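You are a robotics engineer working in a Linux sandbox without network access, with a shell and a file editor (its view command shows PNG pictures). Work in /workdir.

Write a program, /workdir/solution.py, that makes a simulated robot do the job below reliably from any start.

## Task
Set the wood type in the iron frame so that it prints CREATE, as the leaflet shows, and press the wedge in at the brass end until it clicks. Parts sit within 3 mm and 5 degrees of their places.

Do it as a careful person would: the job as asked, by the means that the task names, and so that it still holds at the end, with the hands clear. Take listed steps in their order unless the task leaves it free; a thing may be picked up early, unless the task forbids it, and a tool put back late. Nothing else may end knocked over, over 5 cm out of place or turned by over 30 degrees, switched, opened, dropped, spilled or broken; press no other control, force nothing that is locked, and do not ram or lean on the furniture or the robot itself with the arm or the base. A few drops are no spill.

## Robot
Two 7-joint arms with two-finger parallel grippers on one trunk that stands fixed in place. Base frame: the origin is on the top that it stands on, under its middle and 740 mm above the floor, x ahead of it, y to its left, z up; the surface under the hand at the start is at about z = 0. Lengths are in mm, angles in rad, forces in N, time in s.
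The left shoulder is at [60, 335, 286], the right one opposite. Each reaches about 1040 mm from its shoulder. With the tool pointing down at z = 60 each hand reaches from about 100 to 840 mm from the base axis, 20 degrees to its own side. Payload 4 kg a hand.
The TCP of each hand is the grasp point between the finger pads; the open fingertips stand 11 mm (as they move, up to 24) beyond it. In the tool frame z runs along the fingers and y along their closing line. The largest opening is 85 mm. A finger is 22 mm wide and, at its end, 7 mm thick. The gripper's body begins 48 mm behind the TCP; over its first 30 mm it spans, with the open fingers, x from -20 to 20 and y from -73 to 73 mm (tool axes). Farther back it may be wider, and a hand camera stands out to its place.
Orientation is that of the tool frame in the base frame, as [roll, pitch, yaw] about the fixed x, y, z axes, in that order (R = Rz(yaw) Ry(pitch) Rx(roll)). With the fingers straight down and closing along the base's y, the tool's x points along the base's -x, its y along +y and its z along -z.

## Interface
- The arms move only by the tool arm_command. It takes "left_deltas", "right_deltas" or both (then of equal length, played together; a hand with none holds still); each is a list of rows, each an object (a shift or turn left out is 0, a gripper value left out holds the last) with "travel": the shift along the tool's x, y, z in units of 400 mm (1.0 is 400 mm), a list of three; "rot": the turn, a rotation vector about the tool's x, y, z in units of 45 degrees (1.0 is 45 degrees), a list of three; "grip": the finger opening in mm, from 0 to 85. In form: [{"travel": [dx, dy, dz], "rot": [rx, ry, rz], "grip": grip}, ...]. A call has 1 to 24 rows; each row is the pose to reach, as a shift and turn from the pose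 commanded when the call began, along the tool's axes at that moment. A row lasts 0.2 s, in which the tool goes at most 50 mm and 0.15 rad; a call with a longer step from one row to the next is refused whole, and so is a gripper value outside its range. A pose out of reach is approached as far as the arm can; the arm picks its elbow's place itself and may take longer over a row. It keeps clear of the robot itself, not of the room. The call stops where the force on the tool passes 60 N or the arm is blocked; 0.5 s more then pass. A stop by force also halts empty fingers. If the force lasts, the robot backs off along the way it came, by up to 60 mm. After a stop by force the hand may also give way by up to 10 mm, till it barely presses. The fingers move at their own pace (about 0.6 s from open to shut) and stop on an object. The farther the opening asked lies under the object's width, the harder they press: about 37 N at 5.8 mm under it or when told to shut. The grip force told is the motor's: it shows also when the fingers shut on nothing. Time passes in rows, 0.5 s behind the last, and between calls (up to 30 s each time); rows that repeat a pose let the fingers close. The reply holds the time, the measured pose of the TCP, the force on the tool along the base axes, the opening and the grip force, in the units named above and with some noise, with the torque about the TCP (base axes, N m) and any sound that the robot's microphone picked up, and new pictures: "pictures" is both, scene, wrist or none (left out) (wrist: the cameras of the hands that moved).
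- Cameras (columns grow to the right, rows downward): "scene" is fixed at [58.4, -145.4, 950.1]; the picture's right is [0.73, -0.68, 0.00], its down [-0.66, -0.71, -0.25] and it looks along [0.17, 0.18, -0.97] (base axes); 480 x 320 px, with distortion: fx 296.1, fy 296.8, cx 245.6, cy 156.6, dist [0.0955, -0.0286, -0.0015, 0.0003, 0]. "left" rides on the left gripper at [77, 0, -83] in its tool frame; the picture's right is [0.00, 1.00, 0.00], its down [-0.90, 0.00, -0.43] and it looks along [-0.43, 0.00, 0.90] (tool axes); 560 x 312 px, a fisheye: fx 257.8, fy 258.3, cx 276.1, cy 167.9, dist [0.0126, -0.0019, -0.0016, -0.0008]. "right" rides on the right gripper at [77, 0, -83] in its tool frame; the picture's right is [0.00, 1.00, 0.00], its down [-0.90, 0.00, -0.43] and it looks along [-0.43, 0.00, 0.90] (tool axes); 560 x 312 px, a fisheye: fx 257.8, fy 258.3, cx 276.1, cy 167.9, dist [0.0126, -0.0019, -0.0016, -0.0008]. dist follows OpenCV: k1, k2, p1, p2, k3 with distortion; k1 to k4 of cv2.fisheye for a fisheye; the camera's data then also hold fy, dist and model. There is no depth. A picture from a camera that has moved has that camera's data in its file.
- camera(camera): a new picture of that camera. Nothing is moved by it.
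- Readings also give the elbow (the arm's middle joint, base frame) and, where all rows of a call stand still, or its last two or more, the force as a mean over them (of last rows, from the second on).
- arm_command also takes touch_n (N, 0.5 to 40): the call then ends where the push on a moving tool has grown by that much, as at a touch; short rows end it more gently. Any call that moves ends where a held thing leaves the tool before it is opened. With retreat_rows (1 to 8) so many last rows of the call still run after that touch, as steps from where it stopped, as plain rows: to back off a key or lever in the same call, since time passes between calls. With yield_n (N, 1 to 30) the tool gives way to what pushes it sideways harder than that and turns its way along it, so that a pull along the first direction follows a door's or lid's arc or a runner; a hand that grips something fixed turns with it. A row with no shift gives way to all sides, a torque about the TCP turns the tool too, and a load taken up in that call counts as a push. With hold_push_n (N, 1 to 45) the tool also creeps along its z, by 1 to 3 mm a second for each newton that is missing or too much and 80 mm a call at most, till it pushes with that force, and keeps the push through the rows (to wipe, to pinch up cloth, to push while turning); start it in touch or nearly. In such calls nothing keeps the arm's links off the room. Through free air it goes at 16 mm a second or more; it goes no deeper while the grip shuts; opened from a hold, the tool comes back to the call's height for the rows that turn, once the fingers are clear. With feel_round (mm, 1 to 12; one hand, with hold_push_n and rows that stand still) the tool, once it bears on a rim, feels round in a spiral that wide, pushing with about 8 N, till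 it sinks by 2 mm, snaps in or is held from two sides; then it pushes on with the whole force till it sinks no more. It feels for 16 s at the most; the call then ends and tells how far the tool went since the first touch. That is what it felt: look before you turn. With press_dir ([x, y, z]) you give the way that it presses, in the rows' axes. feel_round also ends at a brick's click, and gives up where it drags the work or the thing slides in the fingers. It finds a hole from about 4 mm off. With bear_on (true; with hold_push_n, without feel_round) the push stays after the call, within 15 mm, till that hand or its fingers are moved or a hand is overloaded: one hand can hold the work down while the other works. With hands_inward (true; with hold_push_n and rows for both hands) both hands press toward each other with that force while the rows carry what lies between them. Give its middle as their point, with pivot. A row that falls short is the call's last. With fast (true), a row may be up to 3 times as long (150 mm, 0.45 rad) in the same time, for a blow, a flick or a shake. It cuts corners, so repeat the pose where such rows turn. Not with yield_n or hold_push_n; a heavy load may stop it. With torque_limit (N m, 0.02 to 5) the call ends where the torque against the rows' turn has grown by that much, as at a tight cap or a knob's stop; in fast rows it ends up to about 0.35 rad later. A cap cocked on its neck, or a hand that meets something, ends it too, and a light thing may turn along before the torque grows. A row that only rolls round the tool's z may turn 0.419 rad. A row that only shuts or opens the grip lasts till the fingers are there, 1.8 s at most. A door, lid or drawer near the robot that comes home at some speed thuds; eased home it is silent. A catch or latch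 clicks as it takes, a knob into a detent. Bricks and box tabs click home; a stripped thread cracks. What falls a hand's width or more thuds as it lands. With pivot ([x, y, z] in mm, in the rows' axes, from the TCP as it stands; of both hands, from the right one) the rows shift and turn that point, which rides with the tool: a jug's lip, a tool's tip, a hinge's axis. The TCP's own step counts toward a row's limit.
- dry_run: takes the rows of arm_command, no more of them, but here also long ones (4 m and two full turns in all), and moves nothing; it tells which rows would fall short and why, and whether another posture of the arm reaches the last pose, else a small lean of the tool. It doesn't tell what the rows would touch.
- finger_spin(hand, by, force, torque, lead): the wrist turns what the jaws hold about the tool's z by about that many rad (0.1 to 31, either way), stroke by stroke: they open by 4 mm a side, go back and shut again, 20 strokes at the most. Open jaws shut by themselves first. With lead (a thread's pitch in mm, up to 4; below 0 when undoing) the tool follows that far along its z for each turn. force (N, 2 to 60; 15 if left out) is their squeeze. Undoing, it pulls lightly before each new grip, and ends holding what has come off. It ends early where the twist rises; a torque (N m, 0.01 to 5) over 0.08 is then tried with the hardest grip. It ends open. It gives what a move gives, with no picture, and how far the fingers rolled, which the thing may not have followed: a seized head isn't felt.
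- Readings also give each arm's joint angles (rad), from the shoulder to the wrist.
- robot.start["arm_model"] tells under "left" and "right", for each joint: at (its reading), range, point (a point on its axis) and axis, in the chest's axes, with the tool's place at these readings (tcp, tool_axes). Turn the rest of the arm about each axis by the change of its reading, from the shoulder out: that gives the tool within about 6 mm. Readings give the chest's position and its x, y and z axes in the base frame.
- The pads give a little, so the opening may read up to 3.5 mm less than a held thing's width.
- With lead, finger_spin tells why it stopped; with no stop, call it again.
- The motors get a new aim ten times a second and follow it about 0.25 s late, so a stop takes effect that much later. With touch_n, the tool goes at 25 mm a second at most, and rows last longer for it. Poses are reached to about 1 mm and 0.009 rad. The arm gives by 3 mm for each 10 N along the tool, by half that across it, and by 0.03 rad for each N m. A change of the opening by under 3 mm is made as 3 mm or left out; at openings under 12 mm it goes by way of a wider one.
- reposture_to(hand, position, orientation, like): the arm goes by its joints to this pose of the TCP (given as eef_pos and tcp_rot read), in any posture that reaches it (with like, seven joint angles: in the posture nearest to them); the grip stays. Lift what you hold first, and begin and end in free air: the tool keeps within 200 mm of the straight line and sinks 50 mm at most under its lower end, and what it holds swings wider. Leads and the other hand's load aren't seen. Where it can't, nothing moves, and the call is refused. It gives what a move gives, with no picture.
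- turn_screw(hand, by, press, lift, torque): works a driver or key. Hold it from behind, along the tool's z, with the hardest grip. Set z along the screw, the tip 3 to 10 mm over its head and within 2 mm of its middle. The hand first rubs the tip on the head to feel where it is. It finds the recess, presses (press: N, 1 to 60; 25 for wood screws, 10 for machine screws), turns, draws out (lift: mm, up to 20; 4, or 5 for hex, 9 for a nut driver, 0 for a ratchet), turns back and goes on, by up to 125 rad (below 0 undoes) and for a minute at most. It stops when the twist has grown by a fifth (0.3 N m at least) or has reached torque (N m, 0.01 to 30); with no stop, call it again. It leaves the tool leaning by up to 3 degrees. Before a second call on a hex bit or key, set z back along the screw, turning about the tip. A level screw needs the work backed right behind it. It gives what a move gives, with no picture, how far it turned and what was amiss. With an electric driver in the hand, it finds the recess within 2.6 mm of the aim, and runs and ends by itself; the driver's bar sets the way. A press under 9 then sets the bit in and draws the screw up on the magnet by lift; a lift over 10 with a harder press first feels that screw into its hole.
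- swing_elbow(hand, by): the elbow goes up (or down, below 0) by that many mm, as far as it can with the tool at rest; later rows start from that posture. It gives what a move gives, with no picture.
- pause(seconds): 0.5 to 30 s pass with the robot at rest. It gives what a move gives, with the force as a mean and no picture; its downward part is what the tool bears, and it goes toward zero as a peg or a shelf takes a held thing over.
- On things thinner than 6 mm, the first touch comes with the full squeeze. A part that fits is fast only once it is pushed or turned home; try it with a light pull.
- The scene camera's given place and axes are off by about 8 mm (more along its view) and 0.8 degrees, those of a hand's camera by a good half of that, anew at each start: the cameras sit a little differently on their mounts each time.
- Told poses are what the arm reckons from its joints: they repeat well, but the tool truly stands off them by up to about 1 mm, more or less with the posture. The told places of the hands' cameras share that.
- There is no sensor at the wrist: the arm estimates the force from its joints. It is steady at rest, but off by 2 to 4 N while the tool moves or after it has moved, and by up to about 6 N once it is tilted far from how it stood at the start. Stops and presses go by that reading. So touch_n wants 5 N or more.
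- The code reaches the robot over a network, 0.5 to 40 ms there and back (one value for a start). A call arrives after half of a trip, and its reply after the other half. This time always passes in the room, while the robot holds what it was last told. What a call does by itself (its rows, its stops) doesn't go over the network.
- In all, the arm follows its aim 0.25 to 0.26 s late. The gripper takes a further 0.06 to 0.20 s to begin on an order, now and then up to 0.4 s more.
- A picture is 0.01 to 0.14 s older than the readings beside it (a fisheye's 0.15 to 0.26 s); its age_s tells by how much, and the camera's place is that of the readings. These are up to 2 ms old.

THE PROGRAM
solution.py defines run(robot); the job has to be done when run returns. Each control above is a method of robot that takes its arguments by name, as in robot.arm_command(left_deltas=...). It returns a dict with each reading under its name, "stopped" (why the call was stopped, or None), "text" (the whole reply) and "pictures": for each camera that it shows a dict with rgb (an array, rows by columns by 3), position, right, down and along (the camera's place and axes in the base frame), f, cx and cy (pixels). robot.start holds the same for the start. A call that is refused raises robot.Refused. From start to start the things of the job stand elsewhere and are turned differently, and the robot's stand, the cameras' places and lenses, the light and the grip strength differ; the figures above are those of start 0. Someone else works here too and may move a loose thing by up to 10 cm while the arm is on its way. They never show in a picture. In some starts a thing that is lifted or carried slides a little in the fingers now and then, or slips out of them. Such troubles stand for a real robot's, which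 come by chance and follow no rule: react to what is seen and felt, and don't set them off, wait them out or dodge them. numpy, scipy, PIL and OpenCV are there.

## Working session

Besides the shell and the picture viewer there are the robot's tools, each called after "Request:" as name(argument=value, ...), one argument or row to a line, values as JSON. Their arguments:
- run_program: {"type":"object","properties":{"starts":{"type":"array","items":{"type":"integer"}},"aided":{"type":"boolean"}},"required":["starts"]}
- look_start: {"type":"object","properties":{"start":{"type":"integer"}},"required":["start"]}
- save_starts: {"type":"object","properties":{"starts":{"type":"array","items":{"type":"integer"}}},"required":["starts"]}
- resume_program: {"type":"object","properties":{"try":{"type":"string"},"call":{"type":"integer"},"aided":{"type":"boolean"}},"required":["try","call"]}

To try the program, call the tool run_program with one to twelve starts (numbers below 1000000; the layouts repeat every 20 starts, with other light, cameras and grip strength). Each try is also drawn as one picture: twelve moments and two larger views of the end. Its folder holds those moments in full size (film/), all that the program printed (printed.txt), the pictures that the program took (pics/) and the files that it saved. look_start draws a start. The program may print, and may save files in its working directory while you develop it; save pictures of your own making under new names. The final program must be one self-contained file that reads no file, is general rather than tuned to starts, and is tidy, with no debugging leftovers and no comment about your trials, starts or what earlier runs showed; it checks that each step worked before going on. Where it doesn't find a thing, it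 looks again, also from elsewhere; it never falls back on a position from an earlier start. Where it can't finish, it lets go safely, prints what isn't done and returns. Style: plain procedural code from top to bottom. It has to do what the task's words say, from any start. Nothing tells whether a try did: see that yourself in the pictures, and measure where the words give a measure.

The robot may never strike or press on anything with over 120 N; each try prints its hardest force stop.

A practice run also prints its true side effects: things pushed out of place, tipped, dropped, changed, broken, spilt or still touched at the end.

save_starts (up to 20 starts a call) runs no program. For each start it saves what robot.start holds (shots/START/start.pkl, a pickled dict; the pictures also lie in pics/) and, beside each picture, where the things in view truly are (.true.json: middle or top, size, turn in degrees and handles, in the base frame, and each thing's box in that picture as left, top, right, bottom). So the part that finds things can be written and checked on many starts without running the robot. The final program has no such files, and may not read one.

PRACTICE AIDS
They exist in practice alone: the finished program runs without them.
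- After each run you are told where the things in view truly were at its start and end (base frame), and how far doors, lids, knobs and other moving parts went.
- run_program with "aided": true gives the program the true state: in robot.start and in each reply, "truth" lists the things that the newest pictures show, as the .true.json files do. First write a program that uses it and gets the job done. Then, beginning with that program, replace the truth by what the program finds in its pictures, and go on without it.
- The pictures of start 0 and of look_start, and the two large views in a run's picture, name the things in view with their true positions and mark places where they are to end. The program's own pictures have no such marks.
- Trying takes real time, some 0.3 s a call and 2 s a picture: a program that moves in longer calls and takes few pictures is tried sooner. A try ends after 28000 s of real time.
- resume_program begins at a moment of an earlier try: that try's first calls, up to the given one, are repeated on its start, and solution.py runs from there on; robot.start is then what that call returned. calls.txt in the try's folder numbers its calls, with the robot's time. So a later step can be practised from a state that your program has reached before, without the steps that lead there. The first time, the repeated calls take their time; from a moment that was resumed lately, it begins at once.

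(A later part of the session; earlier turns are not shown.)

```bash
cd /workdir && cat p2_find.py
```

```text
# ---------------------------------------------------------------- finding things

# The raised faces of the type as seen from above. A character is 1 mm wide and 2 mm high.
FACE_NAMES = ['C', 'R', 'E', 'A', 'T', 'N', 'K', 'flower']
FACES = """
|   .....####.....       |         ......####...... |   .################  |          .####.           |
|  ####'' ''''#####.     |      .#####''''######'   |   ###'    ''#####'   |         .#######          |
|  ##'         '#####.   |     #####'     ######    |   ##        #####    |         ########.         |
|  ''           #######. |     #####      ######    |             #####    |        ##########         |
|                ####### |     #####      ######    |             #####    |       .###########        |
|                ####### |     ######     ######    |      ##.  ..#####    |       #######  ###.       |
|                ####### |      '######..#######    |      ############    |      #######   '###.      |
|                ####### |        ##############    |      ##'   '#####    |     .########.######      |
|                ####### |       .#####' '######    |             #####    |     #################     |
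| .#.           #######' |      ######'   ######    |  .          #####    |    #######        ###.    |
| ###          .#####'   |     ######     ######    |  ##         #####    |   .######         '###    |
| ####..    ..#####'     |   .######     .######    |  ###.     ..#####.   |  .#######         .####.  |
|  ''''#########''       |  ######'     #########   |  '#################  |  #########        ####### |
| #####################. |   .####.         ...####.   |    ######      #########.. |                    |
| ####'''########''''### |    '###        .########    |     ''###       '######    |                    |
| ###     ######     '## |     ##        .########     |        ###.      ######    |         ..         |
| '''     ######      '' |     ##      .##########     |         '###.    ######    |     ....###....    |
|         ######         |     ##.    ############     |           '###..#######    |    ############    |
|         ######         |     ###  .#######'  ###     |           .############    |    .###########    |
|         ######         |     ###########'    ###     |          .#############    |  ################  |
|         ######         |     ##########'     ###     |         ###############    |    '###########'   |
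|         ######         |     ########'       ###     |       .#######  '######    |    .###########    |
|         ######         |     #######'        ###     |      .######'    ######    |    ''''####''''    |
|         ######         |     #####'          ###     |     #######'     ######    |         ''         |
|         #######        |     ####'           ####    |   .######'      .######.   |                    |
|       ###########      |     '''           '######'  |  #######'      ########### |                    |
"""
LEGIBLE = 0.75


@functools.cache
def face_of(name):
    """A block's top, 1 on bare wood and 0 on the raised face; columns go along its x and rows along its y."""
    bank, column = divmod(FACE_NAMES.index(name), 4)
    lines = [line.split('|')[column + 1] for line in FACES.split('\n')[1 + 13 * bank:14 + 13 * bank]]
    wood = np.array([[mark not in inked for mark in line] for line in lines for inked in ("#'", '#.')], np.float32)
    return cv2.GaussianBlur(np.pad(wood[::-1], ((3, 3), (0, 0)), constant_values=1), (0, 0), 1.0)


def wood_tone(rgb):
    return rgb[..., 0] - 0.6 * rgb[..., 2]


def disc(radius):
    return cv2.getStructuringElement(cv2.MORPH_ELLIPSE, (2 * radius + 1, 2 * radius + 1))


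def plan_view(view, grid, blockers=()):
    return colours_at(view, project(view, grid)), in_sight(view, grid, blockers)


def find_box(name, grid, shade, yaws):
    """The place and turn at which an outline of this size best encloses a high shade, with a low one around it."""
    pitch = grid[0, 1, 0] - grid[0, 0, 0]
    half = np.array(SIZE[name][:2]) / 2
    kernel_grid = level_grid(0, [np.linalg.norm(half) + 20] * 2, pitch)
    best = None
    for yaw in yaws:
        beyond = (np.abs(kernel_grid @ turn(UP * yaw))[..., :2] - half).max(axis=-1)
        inside, around = (beyond > -14) & (beyond < 0), (beyond > 0) & (beyond < 14)
        scores = cv2.filter2D(shade, -1, inside / inside.sum() - around / around.sum(), borderType=cv2.BORDER_CONSTANT)
        if best is None or scores.max() > best['score']:
            x, y, _ = grid.reshape(-1, 3)[scores.argmax()]
            best = dict(make_body(name, [x, y, SIZE[name][2] / 2], turn(UP * yaw)), score=scores.max())
    return best


def find_tray(view):
    grid = level_grid([310, 280 * np.sign(view['told'][1]), 9], (200, 260), 2.5)
    rgb, seen = plan_view(view, grid)
    tray = find_box('tray', grid, np.clip(-warmth(rgb), 0, 0.25) * seen * 4, np.radians(np.arange(-45, 45, 1.5)))
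    return tray if tray['score'] > 0.4 else None


def find_leaflet(views):
    """For each y, the least x of the white leaflet's foot near it."""
    grid = level_grid([550, 0, 0], (200, 600), 4)
    white = np.zeros(grid.shape[:2], np.uint8)
    for view in views:
        rgb, seen = plan_view(view, grid)
        pale = seen & (warmth(rgb) < -0.15) & (brightness(rgb) > 0.75)
        white |= cv2.morphologyEx(np.uint8(pale), cv2.MORPH_OPEN, disc(1))
    for tray in scene['trays']:
        white[np.abs(to_own(tray, grid)[..., :2]).max(axis=-1) < 132] = 0
    foot = np.where(white, grid[..., 0], 750).min(axis=1)
    return grid[:, 0, 1], cv2.erode(foot[:, None], np.ones((31, 1)))[:, 0]


def find_frame(view):
    """The iron frame, dark against the top; the warmer of its ends is the brass one."""
    grid = level_grid([290, 30, RIM], (260, 280), 2.5)
    rgb, seen = plan_view(view, grid)
    seen &= grid[..., 0] < np.interp(grid[..., 1], *scene['leaflet'])
    dark = np.clip(0.8 - brightness(rgb), -0.1, 0.4) * seen * 2.5
    frame = find_box('frame', grid, dark, np.radians(np.arange(0, 180, 2)))
    ends = [plan_view(view, to_base(frame, level_grid([x, 0, 9], (7, 12), 1))) for x in (-95, 95)]
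    brass, iron = (warmth(rgb).mean(axis=0).max() for rgb, _ in ends)
    if frame['score'] < 0.3 or abs(brass - iron) < 0.15 or not all(seen.mean() > 0.9 for _, seen in ends):
        return None
    return frame if brass > iron else turned_round(frame)


def floor_under(place):
    if np.all(np.abs(to_own(scene['frame'], place)[:2]) < (POCKET_END, 18)):
        return POCKET_FLOOR
    return TRAY_FLOOR * any(np.abs(to_own(tray, place)[:2]).max() < 125 for tray in scene['trays'])


def read_block(view, place, reach, names=FACE_NAMES, yaws=np.radians(np.arange(0, 360, 5))):
    """The upright block within reach of a place whose top best shows one of the faces, with its 'score'."""
    half = 24 + reach
    tone = wood_tone(colours_at(view, project(view, level_grid(place + 11.5 * UP, (half + 8, half + 8), 1))))
    best = {'score': -1}
    for yaw in yaws:
        matrix = cv2.getRotationMatrix2D((half + 8, half + 8), math.degrees(yaw), 1)
        matrix[:, 2] -= 8.5
        turned = cv2.warpAffine(tone, matrix, (2 * half + 2, 2 * half + 2))
        for name in names:
            width = SIZE[name][0]
            left = half + 1 - reach - (width + 1) // 2
            scores = cv2.matchTemplate(turned[9:-9, left:left + width + 2 * reach], face_of(name), cv2.TM_CCOEFF_NORMED)
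            _, score, _, (column, row) = cv2.minMaxLoc(scores)
            if score > best['score']:
                shift = [left + column + width / 2 - half, row + 25 - half, 0]
                best = dict(make_body(name, place + turn(UP * yaw) @ shift, turn(UP * yaw)), score=score)
    return best


def wholly_seen(view, body, middle, half):
    return np.abs(body['pos'] - middle)[:2].max() < half - 15 and in_sight(view, corners_of(body)).all()


def find_parts(view, middle, half):
    """Brings the loose parts around a place up to date: upright type by its face, the wedge by its red, and any
    other piece of wood as a 'stray'."""
    grid, eye, frame = level_grid([*middle[:2], 20], (half, half), 1.5), eye_of(view), scene['frame']
    brass = dict(frame, pos=to_base(frame, [-95, 0, 0]), size=np.array([10, 36, 18]))
    rgb, seen = plan_view(view, grid, [brass, *scene['line']])
    behind, on_top = (grid + (grid - eye) * drop / (eye[2] - 20) for drop in (8, 20))
    seen &= on_top[..., 0] < np.interp(on_top[..., 1], *scene['leaflet']) - 5
    seen &= np.hypot(grid[..., 0], grid[..., 1]) > 120
    off_grey = np.min([(np.abs(to_own(box, behind)) - box['size'] / 2)[..., :2].max(axis=-1)
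                       for box in (frame, *scene['trays'])], axis=0)
    warm = warmth(rgb)
    odd = seen & ((warm > np.where(off_grey < -7, -0.14, 0.12)) | ((off_grey > 16) & (warm < -0.14)))
    odd = cv2.morphologyEx(np.uint8(odd), cv2.MORPH_CLOSE, disc(3)) * seen
    found = []
    for _ in range(24):
        odd = cv2.morphologyEx(odd, cv2.MORPH_OPEN, disc(4))
        if not odd.any():
            break
        depth = cv2.GaussianBlur(cv2.distanceTransform(odd, cv2.DIST_L2, 3), (0, 0), 3)
        near = (np.linalg.norm(grid - grid.reshape(-1, 3)[depth.argmax()], axis=-1) < 24) & (odd > 0)
        place = grid[near].mean(axis=0)
        place += (place - eye) * (9.5 - floor_under(place)) / (eye[2] - 20)
        red = np.median(redness(rgb)[near]) > 0.4
        part = make_body('wedge', place, np.eye(3)) if red else read_block(view, place, 12)
        solid = np.percentile(warm[near], 85) > 0.03
        if not red and part['score'] < LEGIBLE:
            part = make_body('stray', place, np.eye(3))
            solid = np.median(warm[near]) > 0.08 and depth.max() > 4.5
        odd[near | ~in_sight(view, grid, [dict(part, size=part['size'] + 4)])] = 0
        if solid and wholly_seen(view, part, middle, half):
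            found.append(part)
    scene['parts'] = found + [part for part in scene['parts'] if not wholly_seen(view, part, middle, half - 5)
                              and all(np.linalg.norm(part['pos'] - new['pos']) > 20 for new in found)]
    return found


def fit_lying(name, place, views):
    """Fits a part that lies flat on any of its faces or, if that fits poorly, leans or lies on something."""
    rests = [turn(axis * PI / 2) @ turn([0, flip, 0]) for axis in np.eye(3) for flip in (0, PI)[:1 + (name == 'wedge')]]
    tilts = [np.zeros(3)] + [0.45 * heading(k * PI / 3) for k in range(6)]
    floor, best = floor_under(place), {'match': 0}
    for seats, doubt in (([(0, tilts[0])], np.array([6, 6, 0, 0, 0, 0.3])),
                         (itertools.product((0, 12, 23), tilts), np.array([6, 6, 5, 0.2, 0.2, 0.3]))):
        fits = []
        for (lift, tilt), rest, yaw in itertools.product(seats, rests, np.arange(6) * PI / 6):
            rot = turn(tilt) @ turn(UP * yaw) @ rest
            body = make_body(name, [*place[:2], floor + lift + np.abs(rot[2]) @ SIZE[name] / 2], rot)
            fits.append(fit_body(body, views, doubt, [12, 7, 4]))
        for fit in sorted(fits, key=lambda fit: -fit['match'])[:12]:
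            fit = fit_body(fit, views, doubt / 2 + [0, 0, 0.3, 0, 0, 0], [4, 3, 2, 2])
            if fit['match'] > best['match'] and corners_of(fit)[:, 2].min() > min(floor, TRAY_FLOOR) - 2.5:
                best = fit
        if best['match'] > 0.65:
            break
        best = dict(best, match=best['match'] * 1.12)
    return best


def same_as(part, others, within):
    return [other for other in others
            if other['name'] == part['name'] and np.linalg.norm(other['pos'] - part['pos']) < within]


def read_together(place, views):
    """The block whose face several views agree on, at whatever height it stands."""
    best, most = None, 1.2
    for height in np.arange(10.5, 46, 3):
        reads = [read_block(view, np.array([*place[:2], height]), 14) for view in views]
        reads = [read for read in reads if read['score'] > LEGIBLE - 0.1 and not same_as(read, scene['line'], 8)]
        for read in reads:
            alike = same_as(read, reads, 7)
            middle = np.mean([other['pos'] for other in alike], axis=0)
            agreement = sum(other['score'] * math.exp(-np.sum((other['pos'] - middle) ** 2) / 40) for other in alike)
            if agreement > most:
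                best, most = dict(read, pos=middle), agreement
    return best


def ink_on(views, block):
    """The share of a block's own top that is dark with a raised face, in the view that shows the most of it."""
    points = to_base(block, level_grid([0, 0, 11.5], (8, 12), 1))
    shares = [0.0]
    for view in views:
        ray = to_own(block, eye_of(view)) - 11.5 * UP
        rgb, seen = plan_view(view, points, scene['line'])
        if ray[2] > 0.25 * np.linalg.norm(ray) and seen.mean() > 0.6:
            warm = warmth(rgb[seen])
            shares.append(np.mean(warm < np.percentile(warm, 90) - 0.2))
    return max(shares)


def place_frame(frame):
    scene['line'] = [carried_by(frame, relative_to(scene['frame'], part)) for part in scene['line']]
    scene['frame'] = frame


def slot_of(index):
    """Where along the frame a part of the line sits when the line is closed up."""
    return POCKET_END - sum(SIZE[name][0] + 0.1 for name in LINE[:index]) - SIZE[LINE[index]][0] / 2


def seated_at(name, along):
    return carried_by(scene['frame'], make_body(name, [along, 0, POCKET_FLOOR + 10.5 - RIM / 2], np.eye(3)))


def read_line(view):
    """The parts that stand in their places in the frame, counted from the iron end up to the first that doesn't."""
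    line = []
    for index, name in enumerate(LINE):
        part = seated_at(name, slot_of(index))
        if name == 'wedge':
            rgb, _ = plan_view(view, to_base(part, level_grid([-1, 0, 11], (4, 12), 1)))
            good = np.mean(redness(rgb) > 0.3) > 0.9
        else:
            read = read_block(view, part['pos'], 6, [name], yaw_of(part) + np.radians([-3, 0, 3]))
            along, aside, _ = to_own(part, read['pos'])
            good = read['score'] > LEGIBLE and -3.5 < along < 2.5 and abs(aside) < 2.5
            part = seated_at(name, slot_of(index) + along)
        if not good:
            break
        line.append(part)
    return line
```

```bash
cd /workdir && cat p1_core.py; cat p3_motion.py
```

```text
"""Sets the wood type CREATE in the iron frame and presses the wedge home.

Lengths are in mm and angles in rad. The frame's own x runs from its brass end to its iron end; a block's
own x runs along the line of type and its y towards the top of its letter.
"""
import contextlib
import functools
import itertools
import math

import cv2
import numpy as np
from scipy.spatial.transform import Rotation

PI = math.pi
UP = np.array([0.0, 0.0, 1.0])
SIDE = {'left': 1, 'right': -1}
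OTHER = {'left': 'right', 'right': 'left'}

# The parts.
LINE = ['C', 'R', 'E', 'A', 'T', 'E', 'flower', 'wedge']
SIZE = {'C': (24, 32, 21), 'R': (26, 32, 21), 'E': (22, 32, 21), 'A': (27, 32, 21), 'T': (24, 32, 21),
        'N': (29, 32, 21), 'K': (28, 32, 21), 'flower': (20, 32, 21), 'wedge': (14, 31, 21),
        'stray': (30, 30, 24), 'frame': (198, 50, 18), 'tray': (241, 241, 11)}
WEDGE_TAPER = (2.5, 7.0)
TRAY_FLOOR = 6.0
POCKET_FLOOR = 8.0
POCKET_END = 91.0
RIM = 18.0

# The robot: its shoulders, its links, and how far the fingertips lie beyond the TCP and the wrist behind it.
SHOULDER = {'left': np.array([60.0, 335.0, 286.0]), 'right': np.array([60.0, -335.0, 286.0])}
UPPER_ARM = 420.0
FOREARM = 315.0
TIP = 23.3
WRIST = 309.5

# What is known during a run.
readings, aims, offsets, mounts, table_colours, scene = {}, {}, {}, {}, {}, {}
parked, sounds = set(), []


# ---------------------------------------------------------------- geometry

def wrap(angle):
    return (angle + PI) % (2 * PI) - PI


def turn(vector):
    return cv2.Rodrigues(np.asarray(vector, float))[0]


def heading(yaw):
    return np.array([math.cos(yaw), math.sin(yaw), 0.0])


def make_body(name, pos, rot):
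    return {'name': name, 'size': np.array(SIZE[name], float), 'pos': np.array(pos, float), 'rot': rot}


def yaw_of(body):
    return math.atan2(body['rot'][1, 0], body['rot'][0, 0])


def to_base(body, points):
    return body['pos'] + np.asarray(points, float) @ body['rot'].T


def to_own(body, points):
    return (np.asarray(points, float) - body['pos']) @ body['rot']


def relative_to(carrier, body):
    return dict(body, pos=to_own(carrier, body['pos']), rot=carrier['rot'].T @ body['rot'])


def carried_by(carrier, body):
    return dict(body, pos=to_base(carrier, body['pos']), rot=carrier['rot'] @ body['rot'])


def turned_round(body):
    return dict(body, rot=turn(UP * PI) @ body['rot'])


def corners_of(body):
    return to_base(body, np.array(list(itertools.product((-0.5, 0.5), repeat=3))) * body['size'])


def top_of(body):
    return corners_of(body)[:, 2].max()


# ---------------------------------------------------------------- pictures

def make_view(hand, picture, tool, opening):
    rgb = picture['rgb'].astype(np.float32)
    view = {key: picture[key] for key in ('f', 'fy', 'cx', 'cy', 'dist')}
    view.update(hand=hand, tool=tool, opening=opening, told=picture['position'] + offsets[hand],
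                axes=np.array([picture['right'], picture['down'], picture['along']], float))
    if hand not in table_colours:
        table_colours[hand] = table_colour(rgb)
    view['rgb'] = cv2.GaussianBlur(rgb / table_colours[hand], (0, 0), 0.6)
    return view


def table_colour(rgb):
    """The colour of the wooden top: what is both bright and warm in a picture from high up."""
    pixels = cv2.GaussianBlur(rgb, (0, 0), 2)[:200, 80:-80].reshape(-1, 3) + 1
    pixels = pixels[pixels[:, 1] > np.percentile(pixels[:, 1], 45)]
    warm = pixels[:, 0] / pixels[:, 2]
    return np.median(pixels[warm > np.percentile(warm, 40)], axis=0).astype(np.float32)


def brightness(rgb):
    return rgb @ np.array([0.3, 0.6, 0.1], np.float32)


def warmth(rgb):
    """About 0 on the top, 0.3 on the type's wood and -0.3 on grey things."""
    return np.log((rgb[..., 0] + 0.03) / (rgb[..., 2] + 0.03))


def redness(rgb):
    return np.log((rgb[..., 0] + 0.03) / (rgb[..., 1] + 0.03))


def eye_of(view):
    return view['told'] + mounts[view['hand']][:3] @ view['axes']


def project(view, points):
    mount = mounts[view['hand']]
    seen = ((points - view['told']) @ view['axes'].T - mount[:3]) @ turn(mount[3:])
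    radius = np.hypot(seen[..., 0], seen[..., 1]) + 1e-9
    angle = np.arctan2(radius, seen[..., 2])
    scale = angle * np.polyval([*view['dist'][3::-1], 1.0], angle ** 2) / radius
    return np.stack([view['cx'] + view['f'] * seen[..., 0] * scale,
                     view['cy'] + view['fy'] * seen[..., 1] * scale], axis=-1)


def colours_at(view, pixels):
    pixels = pixels.astype(np.float32)
    return cv2.remap(view['rgb'], pixels[..., 0], pixels[..., 1], cv2.INTER_LINEAR, borderMode=cv2.BORDER_REPLICATE)


def in_sight(view, points, blockers=()):
    """Which points lie within the picture and behind neither the fingers nor the given bodies."""
    height, width = view['rgb'].shape[:2]
    pixels = project(view, points)
    clear = (pixels[..., 1] > 2) & (pixels[..., 1] < height - 3) & (pixels[..., 0] > 2) & (pixels[..., 0] < width - 3)
    clear &= np.hypot(pixels[..., 0] - view['cx'], pixels[..., 1] - view['cy']) < 272
    eye = to_own(view['tool'], eye_of(view))
    rays = to_own(view['tool'], points) - eye
    tip = np.interp(view['opening'], [0, 32, 50, 85], [TIP + 0.6, TIP, TIP - 2.3, 11])
    for x in (12, 6, 0, -6, -12):
        share = (x - eye[0]) / np.minimum(rays[..., 0], -1e-6)
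        aside = np.abs(eye[1] + share * rays[..., 1]) - view['opening'] / 2
        back = tip - eye[2] - share * rays[..., 2]
        on_finger = (back > -2) & (aside > -1 - 2 * (back > 30)) & (aside < 12 + 6 * np.maximum(back - 20, 0))
        clear &= ~(on_finger & (share < 1))
    for body in blockers:
        eye = to_own(body, eye_of(view))
        rays = to_own(body, points) - eye + 1e-9
        low, high = (-body['size'] / 2 - 1.5 - eye) / rays, (body['size'] / 2 + 1.5 - eye) / rays
        enter, leave = np.minimum(low, high).max(-1), np.maximum(low, high).min(-1)
        clear &= ~((enter < leave) & (enter < 1) & (leave > 0))
    return clear


def level_grid(middle, half, pitch):
    """Points of a level plane: columns go along x and rows along y."""
    xs, ys = (np.arange(-(h // pitch), h // pitch + 1) * pitch for h in half)
    x, y = np.meshgrid(xs, ys)
    return np.stack([x, y, np.zeros(x.shape)], axis=-1) + middle


# ---------------------------------------------------------------- fitting a body to its edges

@functools.cache
def edges_of(name):
    """Points on a part's edges, each with its edge's direction and the normals of the two faces that meet there."""
    x, y, z = np.array(SIZE[name]) / 2
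    profile = [(x, z), (x, WEDGE_TAPER[1] - z), (x - WEDGE_TAPER[0], -z)] if name == 'wedge' else [(x, z), (x, -z)]
    ring = np.array([(a, 0, b) for a, b in profile] + [(-a, 0, b) for a, b in profile[::-1]])
    end = np.array([0.0, 1.0, 0.0])
    sides = np.cross(np.roll(ring, -1, axis=0) - ring, end)
    sides /= np.linalg.norm(sides, axis=1, keepdims=True)
    edges = []
    for i, corner in enumerate(ring):
        edges.append((corner - y * end, corner + y * end, sides[i - 1], sides[i]))
        edges += [(corner + y * out, ring[(i + 1) % len(ring)] + y * out, sides[i], out) for out in (end, -end)]
    samples = []
    for start, stop, *normals in edges:
        length = np.linalg.norm(stop - start)
        way = (stop - start) / length
        count = int(min(length / 2, 40))
        samples += [(start + along * way, way, normals) for along in np.linspace(1.5, length - 1.5, count)]
    return [np.array(column) for column in zip(*samples)]


def facing_edges(body, eye):
    """The points on edges that show from the eye, each edge's direction, and whether it is part of the outline."""
    points, ways, normals = edges_of(body['name'])
    eye = to_own(body, eye)
    facing = np.sum(normals * (eye - points)[:, None], axis=-1) / np.linalg.norm(eye)
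    outline = (facing.min(axis=1) <= 0) & (facing.max(axis=1) > 0)
    crease = (facing.min(axis=1) >= 0.15) & (np.sum(normals.prod(axis=1), axis=-1) < 0.5) & (body['name'] != 'frame')
    return points[outline | crease], ways[outline | crease], outline[outline | crease]


def match_edges(view, body, reach, blockers):
    """Looks across each visible edge point for the step in colour that the body should make there."""
    own, ways, outline = facing_edges(body, eye_of(view))
    keep = in_sight(view, to_base(body, own), blockers)
    own, ways, outline = own[keep], ways[keep], outline[keep]
    if not len(own):
        return own, np.zeros((0, 2)), np.zeros((0, 2)), 0
    pixels = project(view, to_base(body, own))
    along = project(view, to_base(body, own + 0.1 * ways)) - pixels
    along /= np.linalg.norm(along, axis=1, keepdims=True) + 1e-9
    normals = along[:, ::-1] * [1, -1]
    core = project(view, to_base(body, ways * np.sum(own * ways, axis=1, keepdims=True)))
    normals *= np.sign(np.sum(normals * (pixels - core), axis=1))[:, None]
    steps = np.arange(-reach - 2.5, reach + 2.6, 0.5)
    lines = pixels[:, None] + steps[None, :, None] * normals[:, None]
    profile = sum(colours_at(view, lines + shift * along[:, None]) for shift in (-1, 0, 1)) / 3
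    inside, outside = profile[:, :-8], profile[:, 8:]
    slope = np.linalg.norm(profile[:, 5:-3] - profile[:, 3:-5], axis=-1) / (brightness(profile[:, 4:-4]) + 1)
    if body['name'] == 'frame':
        brass = (own[:, :1] < -90) & (np.abs(own[:, 1:2]) < 19)
        fitting = np.where(brass, (warmth(inside) > warmth(outside) + 0.2) & (warmth(outside) > -0.12),
                           brightness(outside) > 1.2 * brightness(inside))
    else:
        tint = redness if body['name'] == 'wedge' else warmth
        fitting = np.where(outline[:, None], tint(inside) > tint(outside) + 0.07,
                           np.minimum(tint(inside), tint(outside)) > 0.1)
    left, middle, right = slope[:, :-2], slope[:, 1:-1], slope[:, 2:]
    peaks = (middle >= left) & (middle > right) & (middle > 0.012) & fitting[:, 1:-1]
    score = peaks * np.sqrt(middle) * np.exp(-(steps[5:-5] / reach) ** 2)
    rows = np.flatnonzero(score.max(axis=1) > 0)
    best = score.argmax(axis=1)[rows]
    left, middle, right = left[rows, best], middle[rows, best], right[rows, best]
    offset = steps[5:-5][best] + 0.25 * (right - left) / (2 * middle - left - right)
    return own[rows], pixels[rows] + offset[:, None] * normals[rows], normals[rows], len(own)


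def fit_body(body, views, doubt, reaches, axes=np.eye(3), blockers=(), calibrate=False):
    """Moves the body onto its edges in the views. doubt: how far it may be off, as shifts and turns along axes.

    With calibrate, the mount of the views' camera is fitted too. The result's 'match' is the share of edge
    points that agree with the pictures.
    """
    hand = views[0]['hand']
    mount = mounts[hand].copy()
    doubt = np.array([*doubt, *([6, 6, 6, 0.02, 0.02, 0.02] if calibrate else [0] * 6)], float)
    free = np.eye(12)[doubt > 0] * doubt

    def moved(x):
        change = x @ free
        mounts[hand] = mount + change[6:]
        return dict(body, pos=body['pos'] + axes @ change[:3], rot=turn(axes @ change[3:6]) @ body['rot'])

    def misses(x):
        now = moved(x)
        return np.concatenate([np.sum((project(view, to_base(now, own)) - pixels) * normals, axis=1)
                               for view, (own, pixels, normals, _) in zip(views, matches)])

    x = np.zeros(len(free))
    for reach in reaches:
        matches = [match_edges(view, moved(x), reach, blockers) for view in views]
        for _ in range(3):
            miss = misses(x)
            slopes = np.stack([misses(x + 1e-3 * unit) - miss for unit in np.eye(len(x))], axis=1) / 1e-3
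            weighted = slopes.T / (1 + (miss / (0.4 * reach)) ** 2) ** 2
            x -= np.linalg.solve(weighted @ slopes + np.eye(len(x)), weighted @ miss + x)
    agreeing = np.sum(np.exp(-(misses(x) / (0.6 * reaches[-1])) ** 2))
    return dict(moved(x), match=agreeing / max(sum(match[3] for match in matches), 20))


# ---------------------------------------------------------------- moving the arms
# A stance is [x, y, z, yaw, lean]: the place of the fingertips, the heading that the hand's camera looks in
# (counted on through full turns), and the lean about the closing line (above 0 the camera rises).

def note(reply):
    readings.update({key: value for key, value in reply.items() if key.startswith(('left_', 'right_'))})
    return reply


def opening(hand):
    return readings[hand + '_grip_width']


def tool_now(hand):
    return {'pos': readings[hand + '_eef_pos'] + offsets[hand],
            'rot': Rotation.from_euler('xyz', readings[hand + '_tcp_rot']).as_matrix()}


def tool_at(stance):
    rot = turn(UP * stance[3]) @ turn([0, stance[4] + PI, 0])
    return {'pos': stance[:3] - TIP * rot[:, 2], 'rot': rot}


def stance_of(tool, near_yaw):
    yaw = math.atan2(-tool['rot'][0, 1], tool['rot'][1, 1])
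    lean = math.atan2(-tool['rot'][:, 2] @ heading(yaw), -tool['rot'][2, 2])
    return np.array([*to_base(tool, [0, 0, TIP]), near_yaw + wrap(yaw - near_yaw), lean])


def stance_holding(held, body, near_yaw):
    """The stance in which what is held (told in the tool's axes) stands like the body."""
    rot = body['rot'] @ held['rot'].T
    return stance_of({'pos': body['pos'] - rot @ held['pos'], 'rot': rot}, near_yaw)


def at_height(stance, height):
    return np.array([*stance[:2], height, *stance[3:]])


def aim_at_reading(hand):
    """Takes the pose that is read for the commanded one; the last joint tells how far the wrist is wound."""
    tool = tool_now(hand)
    near_yaw = bearing(hand, tool['pos']) + SIDE[hand] * (PI - readings[hand + '_joint angles'][6])
    aims[hand] = dict(tool, yaw=stance_of(tool, near_yaw)[3], count=1)


def stance_now(hand):
    return stance_of(aims[hand], aims[hand]['yaw'])


def bearing(hand, place):
    return math.atan2(place[1] - SHOULDER[hand][1], place[0] - SHOULDER[hand][0])


def upright_at(hand, stance):
    """The stance without its lean, and close by the shoulder raised as far as the folded arm needs."""
    fold = 265 ** 2 - np.sum((stance[:2] - SHOULDER[hand][:2]) ** 2)
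    lowest = SHOULDER[hand][2] - WRIST - TIP + math.sqrt(max(fold, 0))
    return np.array([*stance[:2], max(stance[2], lowest), stance[3], 0])


def is_far(start, goal):
    return np.linalg.norm((goal - start)[:2]) > 50 or abs(goal[3] - start[3]) > 0.5


def stances_along(hand, way, step, swing):
    """Stances a step apart. A hand that leans far comes upright to travel: else its wrist may flip over."""
    stances = [stance_now(hand)]
    for stop in way:
        ends = [upright_at(hand, end) for end in (stances[-1], stop) if abs(end[4]) > 0.3 and is_far(stances[-1], stop)]
        for goal in (*ends, stop):
            start, change = stances[-1], goal - stances[-1]
            count = math.ceil(max(np.linalg.norm(change[:3]) / step + TIP * abs(change[4]) / step,
                                  np.linalg.norm(change[3:]) / swing, 1))
            stances += [start + change * (i + 1) / count for i in range(count)]
    return stances[1:]


def rows_for(hand, stances):
    aim = aims[hand]
    return [{'travel': (to_own(aim, tool['pos']) / 400).tolist(),
             'rot': (Rotation.from_matrix(aim['rot'].T @ tool['rot']).as_rotvec() / (PI / 4)).tolist()}
            for tool in map(tool_at, stances)]


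def lift_elbow(robot, hand):
    """An elbow that has swung aside stays so, and would sweep the room: this takes it back up."""
    aside = heading(bearing(hand, to_base(tool_now(hand), [0, 0, -WRIST])) + PI / 2)
    if abs((readings[hand + '_elbow'] - SHOULDER[hand]) @ aside) > 70:
        with contextlib.suppress(robot.Refused):
            note(robot.swing_elbow(hand=hand, by=250))


def level(robot, hand):
    """Turns the closing line level again if a move that was cut short has left it askew."""
    askew = Rotation.from_matrix(aims[hand]['rot'].T @ tool_at(stance_now(hand))['rot']).as_rotvec()
    if np.linalg.norm(askew) > 0.06:
        shares = np.linspace(0, 1, math.ceil(np.linalg.norm(askew) / 0.135) + 1)[1:]
        rows = [{'rot': (share * askew / (PI / 4)).tolist()} for share in shares]
        note(robot.arm_command(**{hand + '_deltas': rows}))
        aim_at_reading(hand)


def move(robot, hand, goal, step=40.0, grip=None, **options):
    """Moves in a straight line to a stance and tells whether the hand got there.

    Rows count from the commanded pose, which isn't told: it is reckoned here and trimmed by the readings.
    """
    level(robot, hand)
    stances = stances_along(hand, [np.array(goal, float)], step, 0.13)
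    far = is_far(stance_now(hand), goal)
    while stances:
        most = 24
        if far:
            lift_elbow(robot, hand)
            most = 2 if SIDE[hand] * readings[hand + '_elbow'][1] > 400 else 12
        count = sum(abs(bearing(hand, stance) - bearing(hand, stances[0])) < 0.4 for stance in stances[:most])
        part, stances = stances[:count], stances[count:]
        rows = [row if grip is None else dict(row, grip=float(grip)) for row in rows_for(hand, part)]
        reply = note(robot.arm_command(**{hand + '_deltas': rows}, **options))
        sounds.append(str(reply.get('heard') or ''))
        asked, now = tool_at(part[-1]), tool_now(hand)
        shift, twist = now['pos'] - asked['pos'], Rotation.from_matrix(now['rot'] @ asked['rot'].T).as_rotvec()
        if reply['stopped'] or np.linalg.norm(shift) > 4 or np.linalg.norm(twist) > 0.04:
            aim_at_reading(hand)
            return False
        count = min(aims[hand]['count'] + 1, 12)
        aims[hand] = {'pos': asked['pos'] + shift / count, 'rot': turn(twist / count) @ asked['rot'],
                      'yaw': part[-1][3], 'count': count}
    return True


def set_grip(robot, hand, width):
    note(robot.arm_command(**{hand + '_deltas': [{'grip': float(width)}]}))
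    return opening(hand)


def rise(robot, hand, height, step=20.0):
    for _ in range(2):
        if stance_now(hand)[2] < height - 1:
            move(robot, hand, at_height(stance_now(hand), height), step)


def look(robot, hand):
    note(robot.pause(seconds=0.5))
    picture = robot.camera(camera=hand)['pictures'][hand]
    return make_view(hand, picture, tool_now(hand), opening(hand))


@functools.cache
def hand_shape(gap):
    """Points on the fingers, their links, the gripper's body, its camera and the wrist, in the tool's axes."""
    pieces = [((-11, 0, 11), (gap / 2 + 1, gap / 2 + 7), (TIP - 10, TIP)), ((-14, 14), (gap / 2, gap / 2 + 22), (-10,)),
              ((-20, 20), (0, 25, 50, 73), (-48,)), ((-45, 45), (0, 22, 45), (-140, -110, -80)),
              ((65, 85, 105), (0, 15, 30), (-70,)), ((-55, 55), (55,), (-WRIST,))]
    return np.array([[x, side * y, z] for piece in pieces for x, y, z in itertools.product(*piece) for side in (-1, 1)])


def off_mast(stance):
    """How far the hand stays off the mast in the robot's middle, and off the plate that juts out from its foot."""
    x, y, z = to_base(tool_at(stance), hand_shape(48)).T
    return np.maximum(np.abs(y) - 27, np.minimum(x - 20, np.maximum(x - 75, z - 105))).min()


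def strain(hand, stance):
    """How awkward a stance is for the arm: 0 where it is at ease, and infinite where it must not go.

    The elbow tends into the plane of the tool. It has to stay by its shoulder, and the wrist has to stay bent.
    """
    tool = tool_at(stance)
    arm, fingers = to_base(tool, [0, 0, -WRIST]) - SHOULDER[hand], tool['rot'][:, 2]
    span = np.linalg.norm(arm)
    roll, room = SIDE[hand] * (stance[3] - bearing(hand, stance)), off_mast(stance)
    if not (248 < span < 730 and 0.15 < roll < 6.5 and arm[0] > 30 and room > -8):
        return math.inf
    along, slant = (UPPER_ARM ** 2 - FOREARM ** 2 + span ** 2) / (2 * span), arm @ fingers / span
    across = (arm * slant / span - fingers) / math.sqrt(1 - slant ** 2)
    elbow = arm * along / span + across * math.sqrt(UPPER_ARM ** 2 - along ** 2)
    bend = math.acos(slant) - math.acos((span - along) / FOREARM)
    if bend < 0.1 + 0.3 * abs(stance[4]) or SIDE[hand] * elbow[1] > 160:
        return math.inf
    behind = -elbow @ heading(bearing(hand, stance))
    excess = max(0, 270 - span, span - 690, 110 - arm[0], behind - 15, SIDE[hand] * elbow[1] - 90)
    return excess / 30 + max(0, 0.5 - roll, roll - 4.6) + max(0, 30 - room) / 8


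def least_strain(hand, stance):
    """The strain of a stance with the wrist wound the better way."""
    roll = (SIDE[hand] * (stance[3] - bearing(hand, stance)) - 0.16) % (2 * PI) + 0.16
    return strain(hand, np.array([*stance[:3], bearing(hand, stance) + SIDE[hand] * roll, stance[4]]))


def clear_of_leaflet(stance):
    """The leaflet leans back from its foot. The fingers are wide open only for looking, well above the parts."""
    x, y, z = to_base(tool_at(stance), hand_shape(85 if stance[2] > 50 else 48)).T
    return bool(np.all((x < np.interp(y, *scene['leaflet']) - 13 + 0.48 * z) | (z > 300)))


def obstructed(points, part):
    """Whether any of the points lies in the top, a tray, the frame or any part but this one."""
    for body in (scene['frame'], *scene['line'], *scene['parts']):
        if body is not part and np.all(np.abs(to_own(body, points)) < body['size'] / 2 + 1.5, axis=-1).any():
            return True
    for tray in scene['trays']:
        outward = np.abs(to_own(tray, points))[:, :2].max(axis=-1)
        if np.any((outward < 129) & (points[:, 2] < np.where(outward > 116, 12.5, TRAY_FLOOR + 2))):
            return True
    return points[:, 2].min() < 2


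def windings(hand, way):
    """The ways through these stances that differ by full turns of the wrist, each with its strain."""
    ways = [(0.0, [])]
    for i, stance in enumerate(way):
        longer = []
        for cost, chosen in ways:
            last = chosen[-1] if chosen else stance_now(hand)
            yaw = last[3] + wrap(stance[3] - last[3])
            straight = i and abs(yaw - last[3]) < 1e-6 and np.allclose(last[:2], stance[:2], atol=50)
            for turns in (0,) if straight else (0, -1, 1):
                wound = np.array([*stance[:3], yaw + 2 * PI * turns, stance[4]])
                longer.append((max(cost, strain(hand, wound)) + 0.02 * abs(turns), chosen + [wound]))
        ways = [entry for entry in longer if entry[0] < math.inf]
    return ways


def choose(robot, options, tries=14):
    """Of the options (cost, hand, way, extra), the cheapest that the arm can follow, as (hand, way, extra)."""
    for hand in SIDE:
        if wrist_flipped(hand):
            park(robot, hand)
    ranked = sorted(((cost + more + 0.2 * (hand in parked), hand, wound, extra) for cost, hand, way, extra in options
                     for more, wound in windings(hand, way)), key=lambda option: option[0])
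    for _, hand, way, extra in ranked:
        if tries == 0:
            break
        if not all(map(clear_of_leaflet, stances_along(hand, way, 40, 0.3))):
            continue
        tries -= 1
        if not park(robot, OTHER[hand]):
            continue
        lift_elbow(robot, hand)
        ladder = (stances_along(hand, way, step, step / 130) for step in (70, 100, 140, 190, 260))
        rows = next((rows_for(hand, stances) for stances in ladder if len(stances) <= 24), None)
        if rows and not robot.dry_run(**{hand + '_deltas': rows}).get(hand + ' hand would fall short'):
            parked.discard(hand)
            return hand, way, extra
    return None


def reposture(robot, hand, place):
    """Goes to a place high up by the joints, into the posture with the elbow up and the wrist unwound."""
    tool = tool_at(np.array([*place, bearing(hand, place) + SIDE[hand] * PI / 2, 0]))
    with contextlib.suppress(robot.Refused):
        note(robot.reposture_to(hand=hand, position=tool['pos'].tolist(),
                                orientation=Rotation.from_matrix(tool['rot']).as_euler('xyz').tolist(),
                                like=[-SIDE[hand] * bearing(hand, place), 0.3, 0.0, 1.3, 0.0, 1.5, 1.6]))
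        aim_at_reading(hand)


def shift_to(robot, hand, place):
    here = stance_now(hand)
    return move(robot, hand, [*place, here[3] + bearing(hand, place) - bearing(hand, here), 0], step=48)


def wrist_flipped(hand):
    return abs(readings[hand + '_joint angles'][4]) > 1.7


def park(robot, hand):
    """Takes the hand up and out to its own side, where the other arm can pass, and tells whether it is there."""
    if hand in parked:
        return True
    rise(robot, hand, 140)
    move(robot, hand, upright_at(hand, stance_now(hand)))
    aside = 0 if wrist_flipped(hand) else np.clip(SIDE[hand] * stance_now(hand)[1], 0, 400)
    above, place = [390, aside * SIDE[hand], 330], [430, 450 * SIDE[hand], 390]
    if not shift_to(robot, hand, above):
        rise(robot, hand, 330)
    if wrist_flipped(hand):
        reposture(robot, hand, [330, 0, 380])
    reposture(robot, hand, place)
    if np.linalg.norm(stance_now(hand)[:3] - place) < 30 or shift_to(robot, hand, place):
        parked.add(hand)
    return hand in parked


def look_at(robot, place, height, yaws, hands=tuple(SIDE)):
    """A picture of a place from the fingertips' given height, in the first of the headings that is at ease."""
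    options = []
    for (rank, yaw), hand, out in itertools.product(enumerate(yaws), hands, (0, 55, -45)):
        x, y, _ = place + (30 - 0.2 * height) * heading(yaw) + out * heading(bearing(hand, place))
        stance = upright_at(hand, np.array([x, y, height, yaw, 0]))
        options.append((0.1 * rank + (abs(out) + stance[2] - height) / 40, hand, [stance], None))
    chosen = choose(robot, options, tries=12)
    if chosen is None:
        return None
    hand, way, _ = chosen
    rise(robot, hand, min(height, 70))
    move(robot, hand, way[0], grip=85)
    return look(robot, hand)
```

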